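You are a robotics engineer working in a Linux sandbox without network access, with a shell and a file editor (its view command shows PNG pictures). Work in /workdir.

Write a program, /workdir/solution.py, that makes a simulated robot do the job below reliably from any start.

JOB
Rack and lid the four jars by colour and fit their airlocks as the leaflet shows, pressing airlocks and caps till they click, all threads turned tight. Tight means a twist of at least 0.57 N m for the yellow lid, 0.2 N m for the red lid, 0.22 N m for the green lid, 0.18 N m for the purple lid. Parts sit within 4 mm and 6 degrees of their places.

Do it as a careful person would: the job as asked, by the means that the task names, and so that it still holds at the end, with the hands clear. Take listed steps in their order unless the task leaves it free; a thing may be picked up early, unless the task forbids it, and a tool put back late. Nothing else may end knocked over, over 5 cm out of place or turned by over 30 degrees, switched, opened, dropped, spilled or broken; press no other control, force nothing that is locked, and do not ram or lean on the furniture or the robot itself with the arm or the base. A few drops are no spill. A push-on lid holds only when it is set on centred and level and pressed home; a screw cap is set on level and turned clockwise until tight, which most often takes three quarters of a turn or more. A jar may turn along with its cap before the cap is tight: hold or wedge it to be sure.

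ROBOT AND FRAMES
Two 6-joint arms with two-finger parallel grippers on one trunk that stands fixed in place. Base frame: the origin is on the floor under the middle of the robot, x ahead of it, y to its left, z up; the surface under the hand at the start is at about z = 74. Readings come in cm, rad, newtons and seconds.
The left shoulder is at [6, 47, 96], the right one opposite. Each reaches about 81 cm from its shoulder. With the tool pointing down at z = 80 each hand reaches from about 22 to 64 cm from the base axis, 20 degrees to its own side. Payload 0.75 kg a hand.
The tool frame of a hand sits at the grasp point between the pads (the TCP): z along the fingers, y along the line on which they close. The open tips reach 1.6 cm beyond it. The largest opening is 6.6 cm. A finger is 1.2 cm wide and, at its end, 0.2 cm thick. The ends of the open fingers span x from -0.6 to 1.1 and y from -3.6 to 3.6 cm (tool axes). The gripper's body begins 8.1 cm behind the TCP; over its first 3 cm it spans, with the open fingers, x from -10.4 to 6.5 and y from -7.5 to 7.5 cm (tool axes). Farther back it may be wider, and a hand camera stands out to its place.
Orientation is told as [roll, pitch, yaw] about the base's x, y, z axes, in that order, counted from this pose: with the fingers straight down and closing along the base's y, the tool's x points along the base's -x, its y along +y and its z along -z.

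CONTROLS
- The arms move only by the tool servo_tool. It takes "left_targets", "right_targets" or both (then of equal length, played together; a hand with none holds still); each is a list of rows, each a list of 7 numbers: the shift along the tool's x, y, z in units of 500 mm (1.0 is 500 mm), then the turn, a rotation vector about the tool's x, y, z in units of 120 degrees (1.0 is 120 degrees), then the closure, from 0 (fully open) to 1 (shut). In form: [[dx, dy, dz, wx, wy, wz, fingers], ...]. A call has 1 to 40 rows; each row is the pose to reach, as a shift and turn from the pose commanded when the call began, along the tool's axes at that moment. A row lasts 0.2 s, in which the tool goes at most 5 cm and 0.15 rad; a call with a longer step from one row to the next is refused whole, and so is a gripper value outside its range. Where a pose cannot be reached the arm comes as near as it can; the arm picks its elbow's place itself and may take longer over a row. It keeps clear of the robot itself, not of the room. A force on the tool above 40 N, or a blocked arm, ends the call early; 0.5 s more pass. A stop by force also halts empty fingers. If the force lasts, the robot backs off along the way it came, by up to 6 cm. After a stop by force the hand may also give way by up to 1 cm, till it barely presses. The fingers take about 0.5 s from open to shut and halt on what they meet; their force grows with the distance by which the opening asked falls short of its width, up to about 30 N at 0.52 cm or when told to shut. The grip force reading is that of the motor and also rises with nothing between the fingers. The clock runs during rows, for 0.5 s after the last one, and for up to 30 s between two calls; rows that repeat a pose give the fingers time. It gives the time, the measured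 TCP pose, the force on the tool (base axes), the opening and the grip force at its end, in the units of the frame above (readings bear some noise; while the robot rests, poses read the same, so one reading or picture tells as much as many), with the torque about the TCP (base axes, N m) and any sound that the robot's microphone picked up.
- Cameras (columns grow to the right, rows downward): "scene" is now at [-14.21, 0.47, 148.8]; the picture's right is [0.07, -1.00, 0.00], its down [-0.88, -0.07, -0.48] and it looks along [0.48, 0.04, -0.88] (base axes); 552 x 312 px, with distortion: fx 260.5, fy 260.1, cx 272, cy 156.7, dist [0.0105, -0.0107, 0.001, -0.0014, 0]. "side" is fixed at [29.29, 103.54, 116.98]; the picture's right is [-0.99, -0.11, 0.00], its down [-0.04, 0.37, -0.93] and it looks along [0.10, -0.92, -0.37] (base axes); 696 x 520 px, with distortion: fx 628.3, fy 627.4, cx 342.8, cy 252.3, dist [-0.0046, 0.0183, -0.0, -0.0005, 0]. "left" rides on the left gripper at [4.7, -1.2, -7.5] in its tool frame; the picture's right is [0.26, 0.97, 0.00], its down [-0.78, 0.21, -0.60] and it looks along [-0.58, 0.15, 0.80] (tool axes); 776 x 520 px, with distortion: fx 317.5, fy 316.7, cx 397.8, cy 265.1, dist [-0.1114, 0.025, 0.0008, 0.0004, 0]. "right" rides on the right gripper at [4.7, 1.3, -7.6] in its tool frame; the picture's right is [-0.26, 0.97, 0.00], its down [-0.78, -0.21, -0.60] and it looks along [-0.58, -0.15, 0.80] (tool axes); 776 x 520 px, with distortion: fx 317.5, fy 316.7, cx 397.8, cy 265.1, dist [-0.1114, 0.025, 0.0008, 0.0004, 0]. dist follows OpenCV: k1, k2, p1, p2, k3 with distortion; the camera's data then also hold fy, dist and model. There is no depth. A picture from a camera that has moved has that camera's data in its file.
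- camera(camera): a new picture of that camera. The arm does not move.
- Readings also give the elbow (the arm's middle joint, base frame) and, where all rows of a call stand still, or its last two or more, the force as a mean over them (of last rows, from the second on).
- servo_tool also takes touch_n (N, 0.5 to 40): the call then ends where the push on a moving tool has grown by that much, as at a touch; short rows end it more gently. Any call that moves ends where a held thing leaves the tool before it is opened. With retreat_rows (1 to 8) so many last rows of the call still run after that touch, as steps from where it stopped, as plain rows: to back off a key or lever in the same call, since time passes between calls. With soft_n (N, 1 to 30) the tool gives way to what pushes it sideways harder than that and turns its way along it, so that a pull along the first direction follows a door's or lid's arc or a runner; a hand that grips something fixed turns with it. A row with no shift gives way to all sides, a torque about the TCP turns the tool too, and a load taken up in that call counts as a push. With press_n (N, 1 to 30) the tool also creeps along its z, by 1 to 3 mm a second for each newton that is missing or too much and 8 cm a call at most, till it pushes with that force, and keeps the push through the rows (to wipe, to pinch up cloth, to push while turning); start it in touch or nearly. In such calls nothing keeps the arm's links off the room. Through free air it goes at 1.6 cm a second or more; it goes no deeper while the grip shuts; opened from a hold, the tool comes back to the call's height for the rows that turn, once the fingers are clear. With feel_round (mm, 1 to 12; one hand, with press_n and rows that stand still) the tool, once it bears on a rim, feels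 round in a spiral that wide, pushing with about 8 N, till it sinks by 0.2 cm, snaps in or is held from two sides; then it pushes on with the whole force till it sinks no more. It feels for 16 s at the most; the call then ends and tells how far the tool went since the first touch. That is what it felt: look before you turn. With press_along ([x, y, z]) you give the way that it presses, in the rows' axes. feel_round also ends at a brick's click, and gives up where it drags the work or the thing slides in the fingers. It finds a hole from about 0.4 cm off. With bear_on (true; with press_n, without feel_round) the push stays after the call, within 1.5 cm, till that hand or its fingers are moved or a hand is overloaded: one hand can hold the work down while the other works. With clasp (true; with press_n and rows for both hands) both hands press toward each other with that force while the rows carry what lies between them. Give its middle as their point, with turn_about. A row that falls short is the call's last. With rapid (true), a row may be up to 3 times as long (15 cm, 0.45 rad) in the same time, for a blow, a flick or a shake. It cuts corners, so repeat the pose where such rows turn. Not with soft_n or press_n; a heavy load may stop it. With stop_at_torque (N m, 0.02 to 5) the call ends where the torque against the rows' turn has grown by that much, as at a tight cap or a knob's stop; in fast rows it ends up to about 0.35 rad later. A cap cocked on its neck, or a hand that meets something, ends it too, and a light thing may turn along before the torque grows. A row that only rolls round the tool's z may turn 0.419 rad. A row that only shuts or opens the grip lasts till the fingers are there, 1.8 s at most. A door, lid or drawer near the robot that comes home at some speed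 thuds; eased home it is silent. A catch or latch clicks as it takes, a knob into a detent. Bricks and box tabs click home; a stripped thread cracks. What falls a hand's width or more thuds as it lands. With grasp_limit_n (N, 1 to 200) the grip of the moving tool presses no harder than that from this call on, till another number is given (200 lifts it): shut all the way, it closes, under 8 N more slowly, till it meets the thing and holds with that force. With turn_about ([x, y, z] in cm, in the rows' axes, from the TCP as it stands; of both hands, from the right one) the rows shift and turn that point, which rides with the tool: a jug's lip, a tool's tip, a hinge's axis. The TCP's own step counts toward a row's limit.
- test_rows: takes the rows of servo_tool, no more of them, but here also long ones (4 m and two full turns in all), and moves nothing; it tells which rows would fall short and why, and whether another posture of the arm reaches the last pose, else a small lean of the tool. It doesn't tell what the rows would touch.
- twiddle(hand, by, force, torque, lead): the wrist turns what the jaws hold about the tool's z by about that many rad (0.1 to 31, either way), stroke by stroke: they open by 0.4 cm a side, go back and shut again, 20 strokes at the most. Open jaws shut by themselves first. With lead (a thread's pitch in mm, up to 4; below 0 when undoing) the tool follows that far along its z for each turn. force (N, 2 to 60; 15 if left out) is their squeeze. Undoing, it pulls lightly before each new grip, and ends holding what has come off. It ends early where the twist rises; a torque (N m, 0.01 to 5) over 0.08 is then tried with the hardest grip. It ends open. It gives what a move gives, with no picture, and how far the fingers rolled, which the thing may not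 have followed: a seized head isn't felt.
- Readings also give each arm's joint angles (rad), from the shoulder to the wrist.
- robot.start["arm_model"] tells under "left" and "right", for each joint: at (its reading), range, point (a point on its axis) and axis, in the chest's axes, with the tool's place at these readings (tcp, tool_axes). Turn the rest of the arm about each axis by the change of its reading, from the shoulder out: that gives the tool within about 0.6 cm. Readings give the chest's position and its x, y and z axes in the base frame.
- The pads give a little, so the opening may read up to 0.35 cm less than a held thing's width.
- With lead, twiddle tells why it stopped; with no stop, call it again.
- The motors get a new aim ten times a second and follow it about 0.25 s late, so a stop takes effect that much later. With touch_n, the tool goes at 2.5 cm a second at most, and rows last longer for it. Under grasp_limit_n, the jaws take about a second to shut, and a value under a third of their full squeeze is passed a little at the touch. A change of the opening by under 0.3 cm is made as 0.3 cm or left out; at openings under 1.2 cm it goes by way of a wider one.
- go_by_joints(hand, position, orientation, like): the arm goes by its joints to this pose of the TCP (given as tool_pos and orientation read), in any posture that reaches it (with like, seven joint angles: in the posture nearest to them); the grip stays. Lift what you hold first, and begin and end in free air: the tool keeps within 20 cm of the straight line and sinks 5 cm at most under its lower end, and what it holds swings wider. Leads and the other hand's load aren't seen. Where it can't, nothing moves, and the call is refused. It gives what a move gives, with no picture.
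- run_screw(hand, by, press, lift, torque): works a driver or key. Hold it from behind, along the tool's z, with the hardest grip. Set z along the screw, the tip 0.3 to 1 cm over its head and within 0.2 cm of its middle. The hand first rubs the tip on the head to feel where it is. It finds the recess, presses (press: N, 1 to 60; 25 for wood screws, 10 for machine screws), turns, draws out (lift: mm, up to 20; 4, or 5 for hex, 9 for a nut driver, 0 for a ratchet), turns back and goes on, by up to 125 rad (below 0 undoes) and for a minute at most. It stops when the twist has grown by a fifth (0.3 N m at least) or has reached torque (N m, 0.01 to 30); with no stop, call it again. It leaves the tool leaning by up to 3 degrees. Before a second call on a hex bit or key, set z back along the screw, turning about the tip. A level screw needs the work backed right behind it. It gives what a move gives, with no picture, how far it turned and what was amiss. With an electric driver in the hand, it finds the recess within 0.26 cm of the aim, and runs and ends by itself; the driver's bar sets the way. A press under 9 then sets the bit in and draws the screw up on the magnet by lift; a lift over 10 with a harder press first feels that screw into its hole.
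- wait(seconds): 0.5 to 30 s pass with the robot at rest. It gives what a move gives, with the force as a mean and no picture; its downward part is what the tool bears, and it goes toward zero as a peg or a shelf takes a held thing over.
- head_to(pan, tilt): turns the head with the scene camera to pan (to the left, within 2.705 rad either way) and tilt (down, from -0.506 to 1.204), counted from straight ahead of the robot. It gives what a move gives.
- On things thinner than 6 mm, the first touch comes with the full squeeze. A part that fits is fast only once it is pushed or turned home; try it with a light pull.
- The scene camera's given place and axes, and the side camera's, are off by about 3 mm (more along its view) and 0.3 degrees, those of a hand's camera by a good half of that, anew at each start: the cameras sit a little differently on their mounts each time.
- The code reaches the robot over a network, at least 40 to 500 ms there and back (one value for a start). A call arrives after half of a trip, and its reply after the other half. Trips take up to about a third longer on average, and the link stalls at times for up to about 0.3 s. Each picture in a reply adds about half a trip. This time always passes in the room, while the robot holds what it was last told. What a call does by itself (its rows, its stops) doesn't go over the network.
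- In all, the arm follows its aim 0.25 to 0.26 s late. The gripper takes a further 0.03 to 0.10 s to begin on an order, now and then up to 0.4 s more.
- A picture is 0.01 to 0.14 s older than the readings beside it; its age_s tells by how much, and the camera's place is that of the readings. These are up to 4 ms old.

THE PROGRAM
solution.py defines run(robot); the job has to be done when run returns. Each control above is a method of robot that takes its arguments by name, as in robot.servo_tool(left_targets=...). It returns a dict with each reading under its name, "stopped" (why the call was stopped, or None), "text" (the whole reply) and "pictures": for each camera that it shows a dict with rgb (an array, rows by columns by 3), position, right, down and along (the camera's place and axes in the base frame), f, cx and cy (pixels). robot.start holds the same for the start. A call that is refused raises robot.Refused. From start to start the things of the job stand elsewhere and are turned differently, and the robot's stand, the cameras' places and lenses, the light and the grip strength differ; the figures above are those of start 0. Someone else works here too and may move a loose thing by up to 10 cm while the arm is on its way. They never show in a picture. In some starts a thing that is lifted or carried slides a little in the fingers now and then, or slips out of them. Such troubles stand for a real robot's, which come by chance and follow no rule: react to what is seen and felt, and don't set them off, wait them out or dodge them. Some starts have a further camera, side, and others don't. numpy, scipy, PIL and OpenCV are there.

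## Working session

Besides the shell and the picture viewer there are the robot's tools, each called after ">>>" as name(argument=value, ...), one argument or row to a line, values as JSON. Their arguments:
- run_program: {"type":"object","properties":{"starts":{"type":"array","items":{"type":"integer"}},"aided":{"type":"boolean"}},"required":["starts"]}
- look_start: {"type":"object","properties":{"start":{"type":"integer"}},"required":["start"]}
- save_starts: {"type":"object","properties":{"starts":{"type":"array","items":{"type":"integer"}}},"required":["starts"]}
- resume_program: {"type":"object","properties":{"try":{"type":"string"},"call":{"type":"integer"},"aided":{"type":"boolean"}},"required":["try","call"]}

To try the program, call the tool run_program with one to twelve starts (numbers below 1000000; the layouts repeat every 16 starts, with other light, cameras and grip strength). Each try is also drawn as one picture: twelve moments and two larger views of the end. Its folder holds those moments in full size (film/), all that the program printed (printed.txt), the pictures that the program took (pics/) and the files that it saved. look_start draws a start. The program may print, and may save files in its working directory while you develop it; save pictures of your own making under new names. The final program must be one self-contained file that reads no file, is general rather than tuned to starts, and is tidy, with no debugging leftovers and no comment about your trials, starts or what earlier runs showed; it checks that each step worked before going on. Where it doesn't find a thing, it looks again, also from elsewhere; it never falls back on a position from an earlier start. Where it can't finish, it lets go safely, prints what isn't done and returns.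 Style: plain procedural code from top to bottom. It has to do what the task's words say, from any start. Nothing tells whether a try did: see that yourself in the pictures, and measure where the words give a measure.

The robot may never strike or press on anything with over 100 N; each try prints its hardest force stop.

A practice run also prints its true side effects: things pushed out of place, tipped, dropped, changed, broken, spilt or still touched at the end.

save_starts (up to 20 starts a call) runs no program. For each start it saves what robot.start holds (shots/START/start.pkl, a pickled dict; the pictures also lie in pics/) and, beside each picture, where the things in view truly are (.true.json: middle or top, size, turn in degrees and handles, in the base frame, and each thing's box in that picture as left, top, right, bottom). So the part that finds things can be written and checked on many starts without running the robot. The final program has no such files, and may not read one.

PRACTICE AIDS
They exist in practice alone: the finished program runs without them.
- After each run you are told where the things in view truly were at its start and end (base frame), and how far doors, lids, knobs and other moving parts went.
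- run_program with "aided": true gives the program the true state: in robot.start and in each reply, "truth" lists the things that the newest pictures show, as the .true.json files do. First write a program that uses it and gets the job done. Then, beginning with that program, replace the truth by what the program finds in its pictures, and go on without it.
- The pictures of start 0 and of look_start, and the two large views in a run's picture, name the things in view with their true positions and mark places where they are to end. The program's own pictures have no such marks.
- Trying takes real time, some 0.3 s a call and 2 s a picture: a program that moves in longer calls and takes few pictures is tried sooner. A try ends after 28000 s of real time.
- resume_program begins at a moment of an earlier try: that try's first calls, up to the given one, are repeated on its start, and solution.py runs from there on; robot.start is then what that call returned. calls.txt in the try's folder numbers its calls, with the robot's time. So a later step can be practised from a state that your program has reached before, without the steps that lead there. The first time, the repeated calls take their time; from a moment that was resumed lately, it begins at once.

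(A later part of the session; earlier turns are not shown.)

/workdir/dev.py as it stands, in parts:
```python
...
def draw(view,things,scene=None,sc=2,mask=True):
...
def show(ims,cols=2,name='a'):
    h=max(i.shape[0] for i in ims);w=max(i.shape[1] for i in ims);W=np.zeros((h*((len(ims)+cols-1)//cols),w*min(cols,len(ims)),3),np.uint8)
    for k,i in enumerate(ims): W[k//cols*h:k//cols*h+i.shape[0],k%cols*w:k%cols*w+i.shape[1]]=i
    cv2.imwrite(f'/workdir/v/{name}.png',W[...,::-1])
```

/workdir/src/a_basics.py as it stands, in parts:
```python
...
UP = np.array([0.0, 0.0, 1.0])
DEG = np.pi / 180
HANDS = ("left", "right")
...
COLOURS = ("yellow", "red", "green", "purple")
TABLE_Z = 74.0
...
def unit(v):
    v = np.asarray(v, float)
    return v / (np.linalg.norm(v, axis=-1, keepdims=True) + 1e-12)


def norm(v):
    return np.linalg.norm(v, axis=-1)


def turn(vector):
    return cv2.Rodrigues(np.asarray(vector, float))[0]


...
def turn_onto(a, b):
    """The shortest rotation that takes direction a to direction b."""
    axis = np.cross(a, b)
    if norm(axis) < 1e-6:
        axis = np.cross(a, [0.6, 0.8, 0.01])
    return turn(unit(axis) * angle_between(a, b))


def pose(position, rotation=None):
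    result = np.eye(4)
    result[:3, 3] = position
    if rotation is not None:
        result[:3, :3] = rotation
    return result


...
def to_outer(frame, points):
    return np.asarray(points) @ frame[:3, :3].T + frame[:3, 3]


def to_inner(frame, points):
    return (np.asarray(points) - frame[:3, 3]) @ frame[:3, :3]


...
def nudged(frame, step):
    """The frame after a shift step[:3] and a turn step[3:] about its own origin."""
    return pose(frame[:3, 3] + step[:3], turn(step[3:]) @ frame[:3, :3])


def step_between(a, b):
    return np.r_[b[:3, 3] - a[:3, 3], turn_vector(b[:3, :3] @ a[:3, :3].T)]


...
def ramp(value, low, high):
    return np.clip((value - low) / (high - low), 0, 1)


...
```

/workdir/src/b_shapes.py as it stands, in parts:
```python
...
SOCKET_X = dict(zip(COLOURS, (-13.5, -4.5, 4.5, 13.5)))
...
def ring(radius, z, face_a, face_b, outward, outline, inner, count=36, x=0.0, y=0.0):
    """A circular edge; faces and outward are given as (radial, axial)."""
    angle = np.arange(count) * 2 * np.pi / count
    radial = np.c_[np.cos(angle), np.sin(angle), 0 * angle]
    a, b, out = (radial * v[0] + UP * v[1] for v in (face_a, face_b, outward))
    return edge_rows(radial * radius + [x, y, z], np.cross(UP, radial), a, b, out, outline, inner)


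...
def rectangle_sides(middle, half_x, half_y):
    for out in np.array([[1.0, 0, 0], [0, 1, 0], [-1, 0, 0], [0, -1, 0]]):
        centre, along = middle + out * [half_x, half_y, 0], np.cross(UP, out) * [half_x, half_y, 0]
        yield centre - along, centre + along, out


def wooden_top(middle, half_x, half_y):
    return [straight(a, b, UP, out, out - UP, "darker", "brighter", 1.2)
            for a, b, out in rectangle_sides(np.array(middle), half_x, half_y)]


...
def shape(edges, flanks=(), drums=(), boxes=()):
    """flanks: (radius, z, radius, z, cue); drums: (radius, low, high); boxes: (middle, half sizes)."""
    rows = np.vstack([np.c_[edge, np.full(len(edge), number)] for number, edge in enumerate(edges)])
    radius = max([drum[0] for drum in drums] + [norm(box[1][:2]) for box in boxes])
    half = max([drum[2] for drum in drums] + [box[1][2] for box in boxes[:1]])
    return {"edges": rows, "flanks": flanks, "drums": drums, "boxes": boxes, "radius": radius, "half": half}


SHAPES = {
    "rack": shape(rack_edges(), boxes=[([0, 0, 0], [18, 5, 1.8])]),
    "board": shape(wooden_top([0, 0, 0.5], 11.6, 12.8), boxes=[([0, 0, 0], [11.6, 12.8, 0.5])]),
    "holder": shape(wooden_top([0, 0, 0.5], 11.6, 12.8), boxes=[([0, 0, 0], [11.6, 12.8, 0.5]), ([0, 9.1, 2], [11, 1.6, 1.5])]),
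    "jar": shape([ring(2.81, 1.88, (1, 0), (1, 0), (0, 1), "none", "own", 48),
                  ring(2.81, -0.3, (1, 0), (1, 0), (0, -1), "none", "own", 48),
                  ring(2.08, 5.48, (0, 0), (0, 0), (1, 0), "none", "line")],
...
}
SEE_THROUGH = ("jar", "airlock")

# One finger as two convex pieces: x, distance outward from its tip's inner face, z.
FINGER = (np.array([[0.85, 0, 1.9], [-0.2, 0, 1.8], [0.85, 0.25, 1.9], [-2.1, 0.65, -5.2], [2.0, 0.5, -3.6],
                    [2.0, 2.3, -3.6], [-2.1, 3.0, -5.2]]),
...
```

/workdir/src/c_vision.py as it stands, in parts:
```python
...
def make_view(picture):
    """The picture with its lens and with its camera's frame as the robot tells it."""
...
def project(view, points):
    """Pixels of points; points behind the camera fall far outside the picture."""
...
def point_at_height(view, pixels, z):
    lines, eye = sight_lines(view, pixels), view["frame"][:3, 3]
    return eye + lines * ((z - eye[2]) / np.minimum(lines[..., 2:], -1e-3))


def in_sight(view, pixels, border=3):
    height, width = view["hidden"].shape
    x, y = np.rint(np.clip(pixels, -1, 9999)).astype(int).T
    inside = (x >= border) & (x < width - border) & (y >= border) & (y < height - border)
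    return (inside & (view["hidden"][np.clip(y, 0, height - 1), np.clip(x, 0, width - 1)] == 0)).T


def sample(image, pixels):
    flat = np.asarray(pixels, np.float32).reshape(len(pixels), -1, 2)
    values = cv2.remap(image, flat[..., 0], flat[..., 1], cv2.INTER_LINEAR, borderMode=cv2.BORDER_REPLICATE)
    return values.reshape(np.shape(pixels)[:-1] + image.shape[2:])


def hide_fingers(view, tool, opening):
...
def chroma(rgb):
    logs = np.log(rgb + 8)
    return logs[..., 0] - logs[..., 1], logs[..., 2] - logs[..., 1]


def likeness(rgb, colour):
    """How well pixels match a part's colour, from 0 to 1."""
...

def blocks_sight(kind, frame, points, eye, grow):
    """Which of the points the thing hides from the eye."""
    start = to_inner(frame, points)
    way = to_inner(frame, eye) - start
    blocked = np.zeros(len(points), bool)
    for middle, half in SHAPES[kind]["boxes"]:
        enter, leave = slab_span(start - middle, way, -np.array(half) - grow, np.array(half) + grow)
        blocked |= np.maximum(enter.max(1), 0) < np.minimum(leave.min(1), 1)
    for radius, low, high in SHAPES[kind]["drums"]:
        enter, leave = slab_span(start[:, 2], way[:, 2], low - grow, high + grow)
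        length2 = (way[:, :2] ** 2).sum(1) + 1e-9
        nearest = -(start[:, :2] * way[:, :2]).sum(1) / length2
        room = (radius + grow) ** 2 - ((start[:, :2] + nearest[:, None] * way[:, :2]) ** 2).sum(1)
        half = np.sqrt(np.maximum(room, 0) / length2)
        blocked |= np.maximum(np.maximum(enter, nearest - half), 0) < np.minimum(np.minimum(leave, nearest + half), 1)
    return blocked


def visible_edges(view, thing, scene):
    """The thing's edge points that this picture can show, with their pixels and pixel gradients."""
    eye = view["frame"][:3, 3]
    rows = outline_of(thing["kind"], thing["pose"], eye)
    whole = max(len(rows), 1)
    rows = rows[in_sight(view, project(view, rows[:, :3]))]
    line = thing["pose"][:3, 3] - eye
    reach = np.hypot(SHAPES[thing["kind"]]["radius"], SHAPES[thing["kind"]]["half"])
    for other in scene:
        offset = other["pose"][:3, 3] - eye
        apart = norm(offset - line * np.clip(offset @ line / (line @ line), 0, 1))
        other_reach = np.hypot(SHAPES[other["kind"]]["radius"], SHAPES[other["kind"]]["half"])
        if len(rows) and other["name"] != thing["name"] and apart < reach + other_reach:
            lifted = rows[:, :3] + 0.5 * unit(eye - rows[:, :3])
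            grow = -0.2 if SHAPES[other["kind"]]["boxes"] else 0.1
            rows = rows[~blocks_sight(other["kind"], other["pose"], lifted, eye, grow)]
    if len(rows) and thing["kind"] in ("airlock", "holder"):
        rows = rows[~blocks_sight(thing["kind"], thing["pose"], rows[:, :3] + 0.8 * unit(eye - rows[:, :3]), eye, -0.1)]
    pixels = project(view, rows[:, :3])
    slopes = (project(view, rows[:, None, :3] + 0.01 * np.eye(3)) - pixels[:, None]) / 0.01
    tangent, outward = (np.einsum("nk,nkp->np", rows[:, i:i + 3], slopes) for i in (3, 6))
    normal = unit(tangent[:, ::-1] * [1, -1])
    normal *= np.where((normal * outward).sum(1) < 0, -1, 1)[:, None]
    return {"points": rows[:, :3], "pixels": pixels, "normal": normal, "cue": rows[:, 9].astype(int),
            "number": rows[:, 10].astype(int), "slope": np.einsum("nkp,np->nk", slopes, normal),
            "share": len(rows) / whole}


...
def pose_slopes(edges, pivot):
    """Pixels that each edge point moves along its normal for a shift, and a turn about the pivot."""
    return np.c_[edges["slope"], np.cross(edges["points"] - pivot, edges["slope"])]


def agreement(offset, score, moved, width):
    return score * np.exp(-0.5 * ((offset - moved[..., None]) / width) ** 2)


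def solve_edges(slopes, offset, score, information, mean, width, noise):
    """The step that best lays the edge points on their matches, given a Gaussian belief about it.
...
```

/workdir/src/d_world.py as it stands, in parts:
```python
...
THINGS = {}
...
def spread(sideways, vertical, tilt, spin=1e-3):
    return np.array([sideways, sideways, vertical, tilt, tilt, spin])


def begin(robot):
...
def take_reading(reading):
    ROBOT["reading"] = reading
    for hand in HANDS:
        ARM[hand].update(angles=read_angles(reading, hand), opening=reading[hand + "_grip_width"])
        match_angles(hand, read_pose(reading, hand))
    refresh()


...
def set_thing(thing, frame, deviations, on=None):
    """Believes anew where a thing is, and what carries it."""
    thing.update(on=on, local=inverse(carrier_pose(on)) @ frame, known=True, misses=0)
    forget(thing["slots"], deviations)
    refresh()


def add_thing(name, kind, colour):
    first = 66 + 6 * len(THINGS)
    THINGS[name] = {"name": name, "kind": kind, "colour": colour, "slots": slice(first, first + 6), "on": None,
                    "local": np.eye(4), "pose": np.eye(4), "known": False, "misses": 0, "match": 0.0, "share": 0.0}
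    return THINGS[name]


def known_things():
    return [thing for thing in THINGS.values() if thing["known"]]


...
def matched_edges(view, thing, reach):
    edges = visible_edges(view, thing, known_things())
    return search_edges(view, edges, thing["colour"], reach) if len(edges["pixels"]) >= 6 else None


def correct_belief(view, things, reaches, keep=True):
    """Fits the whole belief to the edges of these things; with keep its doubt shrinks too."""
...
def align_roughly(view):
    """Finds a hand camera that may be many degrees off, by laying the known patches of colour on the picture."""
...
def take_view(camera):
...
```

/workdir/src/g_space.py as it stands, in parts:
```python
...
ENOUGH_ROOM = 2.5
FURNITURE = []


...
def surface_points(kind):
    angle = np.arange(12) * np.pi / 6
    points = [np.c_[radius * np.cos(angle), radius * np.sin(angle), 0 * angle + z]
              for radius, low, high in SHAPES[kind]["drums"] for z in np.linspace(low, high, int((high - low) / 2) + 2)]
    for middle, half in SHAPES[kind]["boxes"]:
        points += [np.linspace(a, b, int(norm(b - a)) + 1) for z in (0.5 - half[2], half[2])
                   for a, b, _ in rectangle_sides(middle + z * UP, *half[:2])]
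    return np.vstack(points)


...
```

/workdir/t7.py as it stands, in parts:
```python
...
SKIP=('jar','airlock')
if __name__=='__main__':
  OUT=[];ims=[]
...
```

```bash
cd /workdir && cat >> dev.py <<'E'
def load_views(s,run='011'):
    L=pickle.load(open(f'/workdir/runs/{run}_start{s}/log.pkl','rb'));V,T=pickle.load(open(f'/workdir/runs/{run}_start{s}/views.pkl','rb'));out=[]
    for tag,i,d,tools in V:
        p=dict(L[i][2]['pictures'][d['camera']]);p['rgb']=cv2.imdecode(p['rgb'],1);v=make_view(p);v.update(d,tag=tag,raw=p['rgb'],tools=tools,index=i)
        if d['camera'] in HANDS: hide_fingers(v,tools[d['camera']],6.6)
        out.append(v)
    return out,T
def crop(v,p,half,size=200,im=None):
    c=project(v,np.array(p));k=v['lens'][0]/norm(v['frame'][:3,3]-p)*half;s=size/2/k
    return cv2.warpAffine(v['raw'] if im is None else im,np.array([[s,0,size/2-s*c[0]],[0,s,size/2-s*c[1]]]),(size,size),flags=cv2.INTER_CUBIC)
def label(im,t): cv2.putText(im,t,(2,11),0,.4,(0,0,0),3);cv2.putText(im,t,(2,11),0,.4,(255,255,0));return im
E
cat > t14.py <<'E'
from dev import *
ims=[]
for s in (1,3,5,6,8,9,11,12,14,15):
    V,T=load_views(s);tt=[t for t in T if t['tilt']>10];tt=[t for t in tt if t['centre'][1]>10]+[t for t in tt if t['centre'][1]<10]
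    for i,v in enumerate([v for v in V if v['tag'].startswith('close')]):
        t=tt[i//3];ims.append(label(crop(v,t['centre'],7 if 'jar' in t['name'] else 3.5,160),f"{s} {t['yaw']} {t['tilt']}"))
show(ims,9)
E
python3 t14.py
```

```text
(no output)
```

View /workdir/v/a.png

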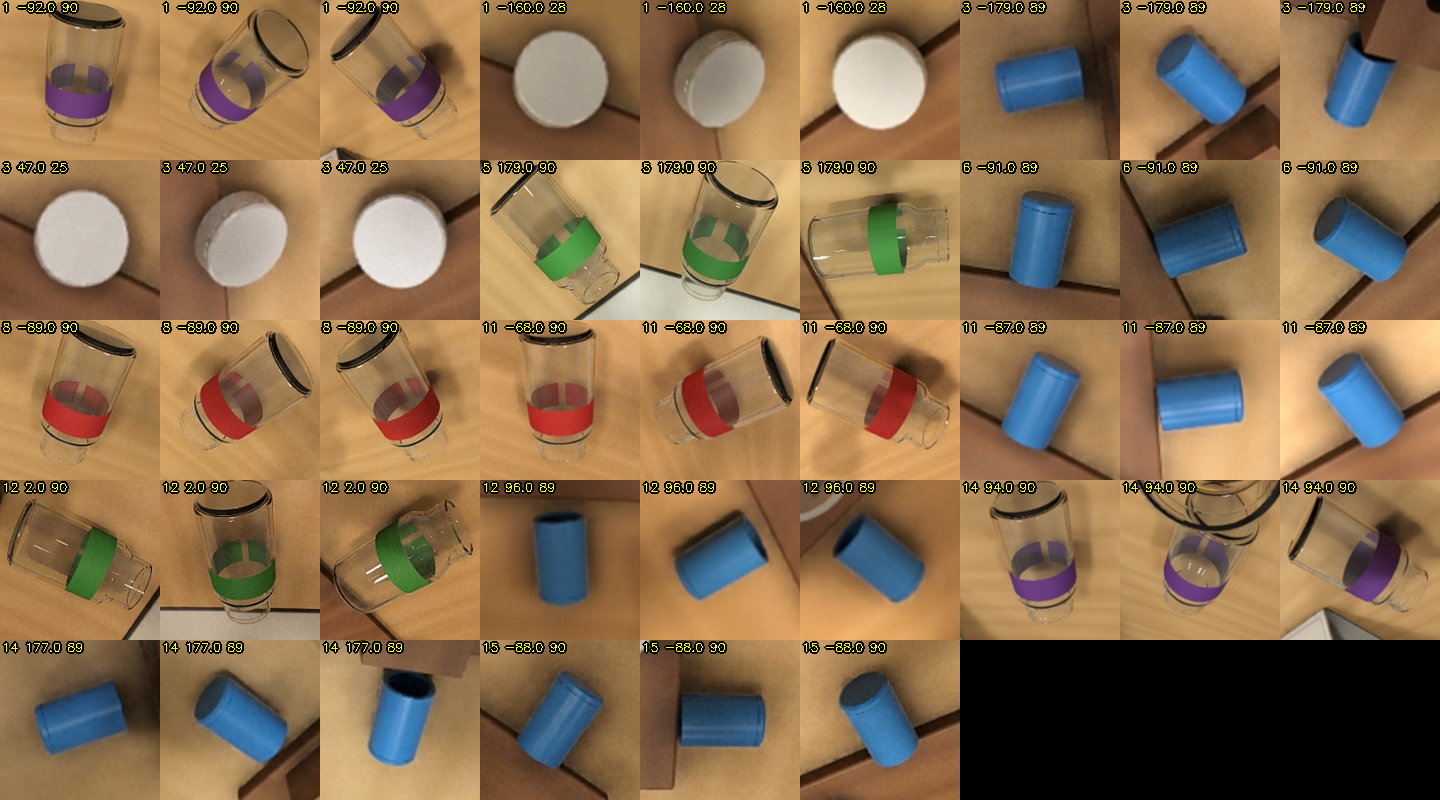

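```bash
cd /workdir && cat > t14.py <<'E'
from dev import *
ims=[]
for s,k in ((1,2),(6,2),(9,0),(12,1),(14,2),(8,2)):
    V,T=load_views(s);v=[v for v in V if v['tag']=='survey' and v['camera']=='right'][k];ims.append(label(cv2.resize(v['raw'],None,fx=.93,fy=.93),f'{s} {k}'))
show(ims,2)
E
python3 t14.py
```

```text
(no output)
```

View /workdir/v/a.png

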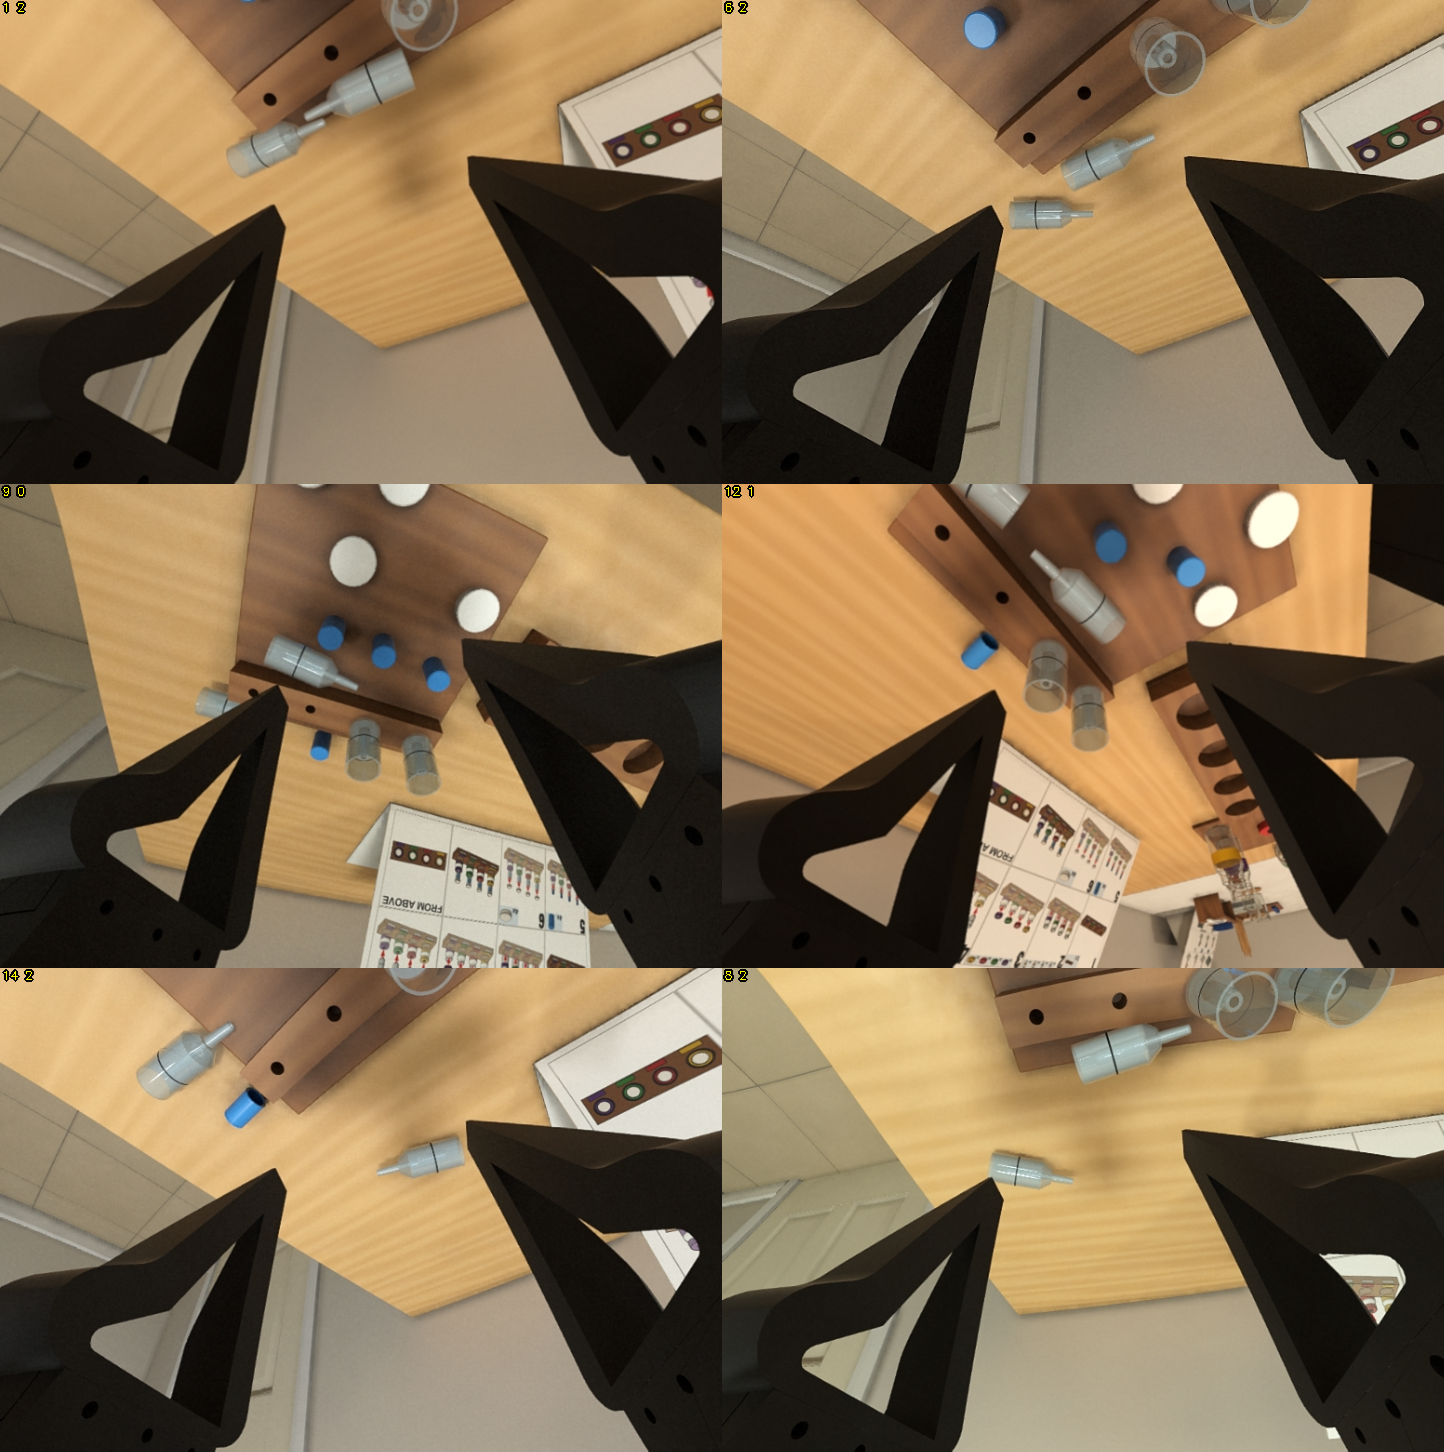

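```bash
cd /workdir && cat > t14.py <<'E'
from dev import *
ims=[]
for s,k,c in ((9,0,[40,-26]),(12,1,[45,-31]),(14,2,[45,-36]),(8,2,[45,-21]),(8,0,[45,-21])):
  for z in (75,78):
    V,T=load_views(s);v=[v for v in V if v['tag']=='survey' and v['camera']=='right'][k]
    X,Y=np.meshgrid(c[0]+np.arange(16,0,-1/20),c[1]+np.arange(16,-16,-1/20),indexing='ij')
    im=sample(v['raw'],project(v,np.stack([X,Y,X*0+z],-1))).copy()
    for y in range(-16,17,2): cv2.line(im,((16-y)*20,0),((16-y)*20,320),(255,255,255) if y%10==0 else (120,160,200),1)
    for x in range(0,17,2): cv2.line(im,(0,(16-x)*20),(640,(16-x)*20),(255,255,255) if x%10==0 else (120,160,200),1)
    if k and s!=12 or s==9: ims.append(label(im,f'{s} z{z}'))
show(ims,2)
for s in (1,3,5,6,8,9,11,12,14,15):
    V,T=load_views(s);o=[]
    for v in V:
        if v['tag'].startswith('close'): continue
        X,Y=np.meshgrid(np.arange(26,62),np.arange(-45,60));p=project(v,np.stack([X,Y,X*0+74.],-1));r,b=chroma(sample(v['rgb'],p)[in_sight(v,p)]);o.append(np.median(r-b))
    print(s,np.array(o))
E
python3 t14.py
```

```text
1 [0.7  0.7  0.78 0.68 0.72 0.68 0.7  0.7  0.7  0.76 0.65 0.69 0.67]
3 [0.63 0.65 0.72 0.63 0.65 0.63 0.65 0.62 0.63 0.63 0.59 0.62 0.58]
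5 [0.59 0.61 0.63 0.56 0.62 0.57 0.58 0.59 0.6  0.67 0.54 0.58 0.54]
6 [0.61 0.65 0.71 0.63 0.65 0.62 0.65 0.62 0.63 0.64 0.61 0.63 0.6 ]
8 [0.62 0.67 0.7  0.64 0.67 0.63 0.64 0.6  0.6  0.63 0.55 0.57 0.56]
9 [0.7  0.62 0.64 0.59 0.6  0.6  0.6  0.62 0.63 0.62 0.6  0.62 0.59]
11 [0.62 0.71 0.75 0.68 0.7  0.7  0.69 0.56 0.59 0.59 0.56 0.59 0.55]
12 [0.78 0.79 0.82 0.76 0.78 0.77 0.76 0.77 0.79 0.8  0.74 0.78 0.76]
14 [0.58 0.62 0.7  0.59 0.63 0.6  0.62 0.54 0.57 0.6  0.56 0.56 0.58]
15 [0.66 0.67 0.71 0.65 0.66 0.65 0.66 0.69 0.7  0.73 0.66 0.7  0.65]
```

View /workdir/v/a.png

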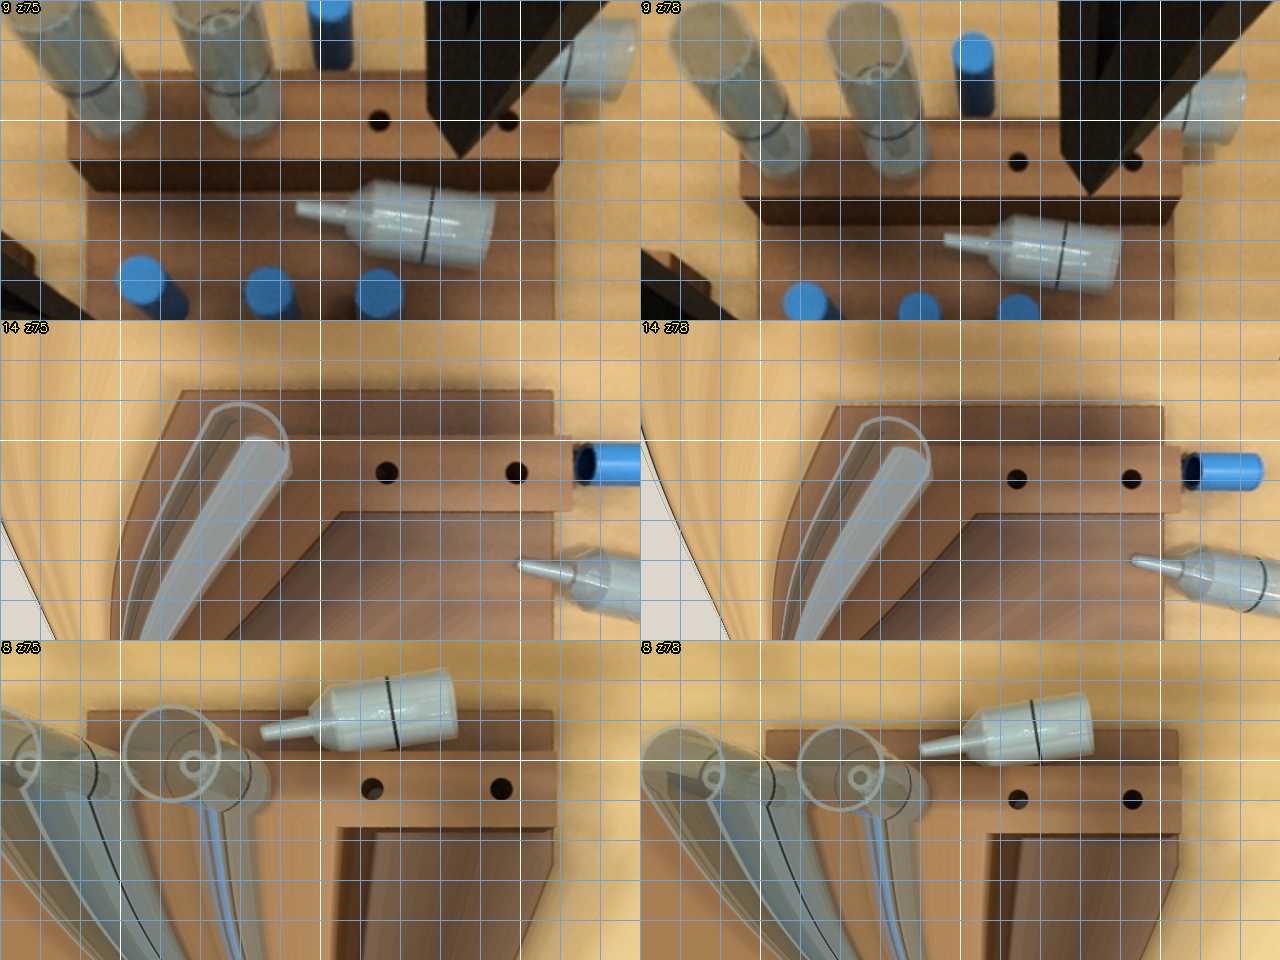

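```bash
cd /workdir && cat > src/e_find.py <<'E'


# ---------------------------------------------------------------- finding things

TABLE = {"outline": np.array([[19, -75], [95, -75], [95, 90], [19, 90]], np.float32), "leaflet": None}
FURNITURE = []
CARRIERS = ("rack", "board", "holder")


def ground_grid(xs, ys, z):
    x, y = np.meshgrid(xs, ys, indexing="ij")
    return np.stack([x, y, np.full(x.shape, z)], -1)


def table_margin(points):
    """How far points lie inside the table's outline."""
    corners = TABLE["outline"]
    inward = unit(np.roll(corners, -1, 0) - corners)[:, ::-1] * [-1, 1]
    return ((points[..., None, :2] - corners) * inward).sum(-1).min(-1)


def wood_colour(view):
    """How warm wood looks in this picture, and the tint of the pale table top."""
    points = ground_grid(np.arange(20, 90), np.arange(-70, 90), TABLE_Z)
    pixels = project(view, points)
    red, blue = chroma(sample(view["rgb"], pixels)[in_sight(view, pixels) & (table_margin(points) > 2)])
    wooden = red - blue > 0.4
    if wooden.sum() < 20:
        return 0.65, -0.2
    return np.median((red - blue)[wooden]), np.percentile((red + blue)[wooden], 25)


def colour_map(view, colour):
    if colour not in view:
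        if colour in ("wood", "dark wood", "clear"):
            (red, blue), (warmth, tint) = chroma(view["rgb"]), wood_colour(view)
            view["wood"] = ramp(red - blue - warmth, -0.24, -0.12)
            view["dark wood"] = ramp(red + blue - tint, 0.1, 0.2) * ramp(red - blue, 0.3, 0.4)
            view["clear"] = ((1 - view["wood"]) * ramp(view["rgb"][..., 1], 55, 75)
                             * ramp(-abs(red + blue - tint - 0.15), -0.4, -0.3) * ramp(red - blue, -0.4, -0.25))
        else:
            view[colour] = likeness(view["rgb"], colour)
    return view[colour].astype(np.float32)


def largest_patch(mask):
    _, labels, stats, _ = cv2.connectedComponentsWithStats(cv2.morphologyEx(np.uint8(mask), cv2.MORPH_OPEN, np.ones((3, 3))))
    return labels == 1 + np.argmax(np.r_[stats[1:, 4], 0])


def find_table(view):
    """Notes the table's outline and the leaflet that leans on it."""
    points = ground_grid(np.arange(19, 100, 0.5), np.arange(-80, 100, 0.5), TABLE_Z)
    pixels = project(view, points)
    wood = largest_patch((sample(colour_map(view, "wood"), pixels) > 0.6) & in_sight(view, pixels))
    if wood.sum() > 5000:
        TABLE["outline"] = cv2.convexHull(cv2.boxPoints(cv2.minAreaRect(np.float32(points[wood][:, :2]))))[:, 0]
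    paper = cv2.morphologyEx(np.uint8(sample(colour_map(view, "clear"), pixels) > 0.6), cv2.MORPH_CLOSE, np.ones((3, 3)))
    paper = points[largest_patch(cv2.morphologyEx(paper, cv2.MORPH_OPEN, np.ones((1, 25))) * (table_margin(points) > 3))]
    if len(paper) > 300:
        foot = paper[paper[:, 0] < paper[:, 0].min() + 5]
        low, high = foot.min(0), foot.max(0)
        FURNITURE.append(({"drums": [], "boxes": [([7, 0, 12], [7, (high[1] - low[1]) / 2 + 2, 16])]},
                          pose([low[0] - 0.7, (low[1] + high[1]) / 2, TABLE_Z], turn([0, 33 * DEG, 0]))))


def carrier_marks(kind):
    """Points on a rack or board with the colour that is there (weight 1) or is not (weight -1)."""
    if kind == "rack":
        return [([[x + side, -3.8, 1.8] for side in (-2, 0, 2)], colour, 1) for colour, x in SOCKET_X.items()]
    half_x, half_y, top = SHAPES[kind]["boxes"][0][1]
    return [(np.vstack([np.linspace(a, b, 7)[1:-1] - 0.9 * weight * out
                        for a, b, out in rectangle_sides(top * UP, half_x, half_y)]), "dark wood", weight)
            for weight in (1, -1)]


def find_carrier(view, thing, ys):
    """Looks for the rack or a board with its middle in this range of y."""
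    middles = ground_grid(np.arange(26, 64, 0.8), ys, TABLE_Z + SHAPES[thing["kind"]]["half"]).reshape(-1, 1, 3)
    marks, tries = carrier_marks(thing["kind"]), []
    maps = {colour: cv2.GaussianBlur(colour_map(view, colour), (0, 0), 1.5) for _, colour, _ in marks}
    for yaw in np.arange(-126, -53, 3) * DEG:
        worth = sum(weight * sample(maps[colour], project(view, middles + points @ turn([0, 0, yaw]).T)).mean(1)
                    for points, colour, weight in marks) / sum(weight > 0 for _, _, weight in marks)
        tries.append((worth.max(), pose(middles[np.argmax(worth), 0], turn([0, 0, yaw]))))
    worth, frame = max(tries, key=lambda found: found[0])
    if worth > 0.33:
        set_thing(thing, frame, spread(0.8, 0.02, 0.001, 0.04))
        correct_belief(view, [thing], (6, 4, 3))


def support_heights(point, radius):
    """The heights of what lies under a disc about the point."""
    spots = point + radius * np.array([[0, 0, 0], [1, 0, 0], [-1, 0, 0], [0, 1, 0], [0, -1, 0]])
    heights = np.full(len(spots), TABLE_Z)
    for thing in known_things():
        for middle, half in SHAPES[thing["kind"]]["boxes"]:
            over = (abs(to_inner(thing["pose"], spots) - middle) < half)[:, :2].all(1)
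            heights[over] = np.maximum(heights[over], TABLE_Z + SHAPES[thing["kind"]]["half"] + middle[2] + half[2])
    return heights


def leaning_axes(tilt, count):
    angle = np.arange(count) * 2 * np.pi / count
    return list(np.c_[np.sin(tilt) * np.cos(angle), np.sin(tilt) * np.sin(angle), np.full(count, np.cos(tilt))])


def resting_height(kind, axis):
    """How high a part's middle is over a flat support."""
    return max(radius * norm(axis[:2]) - min(low * axis[2], high * axis[2]) for radius, low, high in SHAPES[kind]["drums"])


def resting_poses(view, kind, pixel):
    """Ways in which a part could rest so that the middle of its colour shows at this pixel."""
    axes = [UP] + leaning_axes(90 * DEG, 24 if kind in SEE_THROUGH else 16)
    axes += leaning_axes(25 * DEG, 6) if kind in ("lid", "cap") else [-UP] * (kind in SEE_THROUGH)
    poses = []
    for axis in axes:
        lift = 1.8 if kind == "airlock" and axis[2] == 1 else resting_height(kind, axis)
        for level in TABLE_Z + np.array([0, 1, 3.6, 4]):
            middle = point_at_height(view, pixel, level + lift + COLOUR_MIDDLE[kind] * axis[2]) - COLOUR_MIDDLE[kind] * axis
            if abs(support_heights(middle, 0.8) - level).min() < 0.1 and (lift != 1.8 or level > 77):
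                poses.append(pose(middle, turn_onto(UP, axis)))
    return poses


def coloured_outlines(view, kind, frame):
    """Convex outlines, in pixels, that together cover the part's colour."""
    circle = np.array(leaning_axes(90 * DEG, 16))
    if kind == "jar":
        low, high = (project(view, to_outer(frame, 2.81 * circle + z * UP)) for z in (-0.3, 1.88))
        groups = [np.array([low[i - 1], low[i], high[i], high[i - 1]]) for i in range(16)]
    elif kind == "rack":
        groups = [project(view, to_outer(frame, [a for a, _, _ in rectangle_sides(np.array([x, -3.8, 1.8]), 2.9, 1.1)]))
                  for x in SOCKET_X.values()]
    else:
        groups = [project(view, to_outer(frame, np.vstack([radius * circle + z * UP for z in (low, high)])))
                  for radius, low, high in SHAPES[kind]["drums"]]
    return [cv2.convexHull(np.float32(np.clip(group, -3000, 3000)))[:, 0] for group in groups]


def painted(size, outlines):
    canvas = np.zeros(size, np.uint8)
    for outline in outlines:
        cv2.fillConvexPoly(canvas, np.int32(outline * 16), 1, shift=4)
    return canvas


def unexplained(view, thing):
    """From -1 to 1: where the picture has this part's colour, leaving out what is hidden or taken by others."""
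    outlines = [outline for other in known_things() if other is not thing
                for outline in coloured_outlines(view, other["kind"], other["pose"])]
    free = (view["hidden"] | cv2.dilate(painted(view["hidden"].shape, outlines), np.ones((3, 3)))) == 0
    if "on table" not in view:
        height, width = free.shape
        points = point_at_height(view, np.mgrid[1:height:4, 1:width:4][::-1].transpose(1, 2, 0), TABLE_Z + 2)
        fine = (table_margin(points) > 1.5).ravel()
        for solid, frame in FURNITURE:
            fine &= ~blocks_sight(solid, frame, points.reshape(-1, 3), view["frame"][:3, 3], 0.3)
        view["on table"] = cv2.resize(np.uint8(fine.reshape(points.shape[:2])), (width, height))
    return (2 * colour_map(view, thing["colour"]) * view["on table"] - 1) * free


def slide_onto(view, signs, kind, frame, reach):
    """Slides a resting pose to where its colour best covers the signs. Returns the worth and that pose."""
    outlines = coloured_outlines(view, kind, frame)
    low, high = np.vstack(outlines).min(0), np.vstack(outlines).max(0)
    scale = min(1.0, 36 / (high - low).max())
    size, border = np.int32((high - low) * scale) + 9, int(reach * scale) + 2
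    inside = painted(size[::-1], [(outline - low) * scale + 4 for outline in outlines])
    rim = cv2.dilate(inside, np.ones((7, 7))) - cv2.dilate(inside, np.ones((3, 3)))
    window = cv2.warpAffine(signs, np.c_[np.eye(2) * scale, 4 + border - low * scale], tuple(map(int, size + 2 * border)))
    worth = cv2.matchTemplate(window, np.float32(0.65 * inside / inside.sum() - 0.35 * rim / rim.sum()), cv2.TM_CCORR)
    _, best, _, spot = cv2.minMaxLoc(worth)
    pixel = project(view, frame[:3, 3]) + (np.array(spot) - border) / scale
    return best, pose(point_at_height(view, pixel, frame[2, 3]), frame[:3, :3])


def colour_patches(view, signs, kind):
    """Middle and extent, in pixels, of each patch of colour that is large enough to be this part."""
    mask = cv2.morphologyEx(np.uint8(signs > 0), cv2.MORPH_OPEN, np.ones((2, 2) if view["camera"] == "scene" else (4, 4)))
    _, _, stats, middles = cv2.connectedComponentsWithStats(cv2.morphologyEx(mask, cv2.MORPH_CLOSE, np.ones((5, 5))))
    patches = []
    for (_, _, width, height, area), middle in sorted(zip(stats[1:], middles[1:]), key=lambda patch: -patch[0][4]):
        distance = norm(point_at_height(view, middle, TABLE_Z + 3) - view["frame"][:3, 3])
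        if area * (distance / view["lens"][0]) ** 2 > (1.5 if kind == "float" else 4):
            patches.append((middle, max(width, height), distance))
    return patches[:8]


def fit_alone(view, thing, frame, deviations, reaches=(7, 4, 3)):
    """A copy of the thing, moved from this pose onto the picture's edges, and rated."""
    trial, total = dict(thing, pose=frame), np.zeros(6)
    for reach in reaches:
        edges = matched_edges(view, trial, reach)
        if edges:
            step = solve_edges(pose_slopes(edges, trial["pose"][:3, 3]), edges["offset"], edges["score"],
                               np.diag(deviations ** -2.0), -total, reach / 2, 1.2)[0]
            total += step
            trial["pose"] = nudged(trial["pose"], step)
    return rate(view, trial)


def best_sighting(view, thing, signs, middle, extent):
    """The likeliest resting pose of the part at one patch of its colour, if any is convincing."""
    kind = thing["kind"]
    tries = sorted((slide_onto(view, signs, kind, frame, extent / 3) for frame in resting_poses(view, kind, middle)),
                   key=lambda found: -found[0] - 0.08 * (found[1][2, 2] > 0.99))
    fits = [dict(fit_alone(view, thing, frame, spread(0.4, 0.2, 0.12, 0.12)), cover=worth)
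            for worth, frame in tries[:8] if worth > 0.3]
    best = max(fits, default=None,
               key=lambda fit: fit["match"] * fit["share"] ** 0.3 + 0.5 * fit["cover"] + 0.06 * (fit["pose"][2, 2] > 0.99))
    return best if best and best["share"] > 0.5 and best["match"] > LEAST_MATCH[kind] + 0.12 else None


def find_parts(view):
    """Looks in a hand's picture for all the parts that are missing."""
    for sort in dict.fromkeys((thing["kind"], thing["colour"]) for thing in THINGS.values() if thing["kind"] not in CARRIERS):
        missing = [thing for thing in THINGS.values() if (thing["kind"], thing["colour"]) == sort and not thing["known"]]
        barren = [np.full(2, -99)]
        for thing in missing:
            signs = unexplained(view, thing)
            for middle, extent, distance in colour_patches(view, signs, thing["kind"]):
                if distance < 48 and norm(np.array(barren) - middle).min() > 3:
                    found = best_sighting(view, thing, signs, middle, extent)
                    if found:
                        accept_sighting(view, thing, found)
                        break
                    barren.append(middle)
            else:
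                break


def accept_sighting(view, thing, found):
    for other in known_things():
        alike = other["kind"] == thing["kind"] and other["colour"] == thing["colour"] and other["on"] is None
        if alike and norm(other["pose"][:3, 3] - found["pose"][:3, 3]) < 1.3 * SHAPES[thing["kind"]]["radius"]:
            other["known"] = False
    set_thing(thing, found["pose"], spread(0.6, 0.3, 0.15, 0.15))
    correct_belief(view, [thing], (3,))
    thing.update(match=found["match"], share=found["share"], cover=found["cover"], way_up=0.0)


def rate(view, thing):
    """Notes which share of the thing's edges the picture can show, and how well those match."""
    edges = matched_edges(view, thing, 4)
    thing.update(share=0.0, match=0.0)
    if edges:
        fitting = agreement(edges["offset"], edges["score"], np.zeros(len(edges["score"])), 1.5)
        thing.update(share=edges["share"], match=fitting.max(1).mean())
    return thing
E
python3 - <<'E'
def sub(p,*pairs):
    s=open(p).read()
    for a,b in zip(pairs[::2],pairs[1::2]):
        assert a in s,(p,a);s=s.replace(a,b)
    open(p,'w').write(s)
open('/workdir/ed.py','w').write('''def sub(p,*pairs):
    import glob
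    p=glob.glob('/workdir/src/'+p+'_*')[0] if len(p)==1 else p
    s=open(p).read()
    for a,b in zip(pairs[::2],pairs[1::2]):
        assert a in s,(p,a);s=s.replace(a,b)
    open(p,'w').write(s)
def func(p,text,after=None):
    """replace (or insert after another) a top-level function"""
    import glob,re
    p=glob.glob('/workdir/src/'+p+'_*')[0];s=open(p).read();text=text.strip('\\n')+'\\n'
    name=after or re.match(r'def (\\w+)',text).group(1)
    m=re.search(r'^def '+name+r'\\(.*?\\n(?=\\n\\n\\S|\\Z)',s,re.S|re.M);assert m,name
    open(p,'w').write(s[:m.end()]+'\\n\\n'+text+s[m.end():] if after else s[:m.start()]+text+s[m.end():])
def drop(p,name):
    import glob,re
    p=glob.glob('/workdir/src/'+p+'_*')[0];s=open(p).read()
    m=re.search(r'\\n\\n^def '+name+r'\\(.*?\\n(?=\\n\\n\\S|\\Z)',s,re.S|re.M);assert m,name
    open(p,'w').write(s[:m.start()]+s[m.end():])
''')
import sys;sys.path.insert(0,'/workdir')
from ed import *
sub('g','FURNITURE = []\n','')
sub('c','def blocks_sight(kind, frame','def blocks_sight(solid, frame','''    for middle, half in SHAPES[kind]["boxes"]:
        enter''','''    for middle, half in solid["boxes"]:
        enter''','''    for radius, low, high in SHAPES[kind]["drums"]:
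        enter''','''    for radius, low, high in solid["drums"]:
        enter''','blocks_sight(other["kind"],','blocks_sight(SHAPES[other["kind"]],',
'''        rows = rows[~blocks_sight(thing["kind"], thing["pose"], rows[:, :3] + 0.8 * unit(eye - rows[:, :3]), eye, -0.1)]''',
'''        lifted = rows[:, :3] + 0.8 * unit(eye - rows[:, :3])
        rows = rows[~blocks_sight(SHAPES[thing["kind"]], thing["pose"], lifted, eye, -0.1)]''')
sub('b','''    "holder": shape(wooden_top([0, 0, 0.5], 11.6, 12.8), boxes=[([0, 0, 0], [11.6, 12.8, 0.5]), ([0, 9.1, 2], [11, 1.6, 1.5])]),''',
'''    "holder": shape(wooden_top([0, 0, 0.5], 11.6, 12.8)
                    + [ring(0.5, 3.5, (0, 1), (0, 1), (1, 0), "none", "darker", 8, x, 8.4) for x in (-8.7, -2.9, 2.9, 8.7)],
                    boxes=[([0, 0, 0], [11.6, 12.8, 0.5]), ([0, 8.4, 2], [11.05, 1.7, 1.5])]),''',
'SEE_THROUGH = ("jar", "airlock")\n','''SEE_THROUGH = ("jar", "airlock")
COLOUR_MIDDLE = {"jar": 0.8, "lid": 0.0, "airlock": 1.1, "float": 0.0, "cap": 0.0}
LEAST_MATCH = {"rack": 0.25, "board": 0.2, "holder": 0.2, "jar": 0.3, "lid": 0.35, "airlock": 0.3, "float": 0.35, "cap": 0.4}
''')
E
cat > t15.py <<'E'
from dev import *
import types
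def replay(s):
    L=pickle.load(open(f'/workdir/runs/011_start{s}/log.pkl','rb'));V,T=pickle.load(open(f'/workdir/runs/011_start{s}/views.pkl','rb'))
    def full(r): return dict(r,pictures={c:dict(p,rgb=cv2.imdecode(p['rgb'],1)) for c,p in r['pictures'].items()})
    rob=types.SimpleNamespace(start=full(L[0][2]));begin(rob);FURNITURE.clear();TABLE['outline']=np.array([[19, -75], [95, -75], [95, 90], [19, 90]], np.float32)
    for k in CARRIERS: add_thing(k,k,'wood')
    for k,c in (('lid',None),('jar',None),('float','blue'),('cap','white'),('airlock','clear')):
        for i in range(4): add_thing(f'{k} {i}' if c else f'{COLOURS[i]} {k}',k,c or COLOURS[i])
    for tag,i,d,tools in V:
        take_reading(L[i-1][2]);rob.camera=lambda camera: full(L[i][2]);v=take_view(d['camera']);v['tag']=tag;v['ref']=d['frame']
        yield v,T
if __name__=='__main__':
  ims=[]
  for s in (1,3,5,6,8,9,11,12,14,15):
    for v,T in replay(s):
        if v['tag']=='scene':
            t0=time.time();find_table(v);find_carrier(v,THINGS['rack'],np.arange(-25,40,.8));y=THINGS['rack']['pose'][1,3]
            find_carrier(v,THINGS['board'],y+np.arange(20,50,.8));find_carrier(v,THINGS['holder'],y-np.arange(20,50,.8))
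            print(s,'%.1f'%(time.time()-t0),THINGS['rack']['pose'][:3,3]-T[0]['centre'],[(round(rate(v,t)['match'],2)) for t in known_things()],end=' ')
            im=draw(v,known_things(),sc=1.3);unexplained(v,THINGS['cap 0']);cs,_=cv2.findContours(cv2.resize(v['on table'],None,fx=1.3,fy=1.3),1,1);cv2.drawContours(im,cs,-1,(0,255,0),1);ims.append(im[:280])
        elif v['tag']=='calib':
            align_roughly(v);correct_belief(v,known_things(),(14,8,4,3));e=step_between(v['frame'],v['ref']);print('| %.2f %.1f m%.2f'%(norm(e[:3]),norm(e[3:])/DEG,rate(v,THINGS['rack'])['match']),end=' ')
    print()
  show(ims,2)
E
python3 t15.py
```

```text
1 0.4 [ 0.04 -0.33  0.  ] [np.float64(0.89)] | 0.15 0.3 m0.93 | 0.24 0.3 m0.97 | 0.09 0.5 m0.91 | 0.43 0.4 m0.97 | 0.39 0.4 m0.89 | 0.36 0.4 m0.95 
3 0.4 [0.21 0.26 0.  ] [np.float64(0.89), np.float64(0.46)] | 0.34 0.3 m0.94 | 0.34 0.1 m0.93 | 0.37 0.2 m0.91 | 0.39 0.3 m0.94 | 0.50 0.2 m0.90 | 0.55 0.7 m0.93 
5 0.4 [ 0.   -0.21 -0.  ] [np.float64(0.9)] | 0.11 0.1 m0.96 | 0.09 0.1 m0.96 | 0.14 0.2 m0.90 | 0.11 0.1 m0.97 | 0.08 0.3 m0.88 | 0.13 0.1 m0.94 
6 0.4 [ 0.17  0.08 -0.  ] [np.float64(0.91), np.float64(0.44)] | 0.27 0.4 m0.94 | 0.08 0.1 m0.93 | 0.16 0.3 m0.91 | 0.14 0.3 m0.97 | 0.12 0.2 m0.90 | 0.18 0.4 m0.94 
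8 0.3 [-0.19 -0.21 -0.  ] [np.float64(0.87)] | 0.17 0.2 m0.96 | 0.13 0.2 m0.96 | 0.13 0.2 m0.90 | 0.17 0.2 m0.96 | 0.19 0.3 m0.89 | 0.21 0.2 m0.97 
9 0.4 [-0.77  0.63 -0.  ] [np.float64(0.93), np.float64(0.52), np.float64(0.52)] | 0.86 0.6 m0.95 | 0.83 0.4 m0.94 | 1.07 0.5 m0.92 | 0.67 0.6 m0.94 | 0.59 0.4 m0.83 | 0.56 0.5 m0.96 
11 0.4 [-0.32  0.07  0.  ] [np.float64(0.92), np.float64(0.64), np.float64(0.35)] | 0.41 0.5 m0.94 | 0.61 0.2 m0.95 | 0.58 0.4 m0.89 | 0.51 0.4 m0.92 | 0.48 0.4 m0.89 | 0.37 0.3 m0.97 
12 0.4 [-0.22 -0.05 -0.  ] [np.float64(0.89), np.float64(0.44)] | 0.30 0.3 m0.94 | 0.36 0.2 m0.97 | 0.29 0.2 m0.91 | 0.38 0.4 m0.95 | 0.35 0.3 m0.91 | 0.42 0.4 m0.91 
14 0.4 [ 0.33 -0.21  0.  ] [np.float64(0.87)] | 0.47 0.1 m0.95 | 0.51 0.3 m0.96 | 0.44 0.3 m0.88 | 0.35 0.2 m0.92 | 0.26 0.3 m0.91 | 0.32 0.2 m0.94 
15 0.4 [0.04 0.86 0.  ] [np.float64(0.92), np.float64(0.49)] | 0.94 0.2 m0.99 | 0.87 0.1 m0.99 | 0.78 0.2 m0.88 | 0.71 0.1 m0.97 | 0.72 0.1 m0.93 | 0.79 0.4 m0.97 
```

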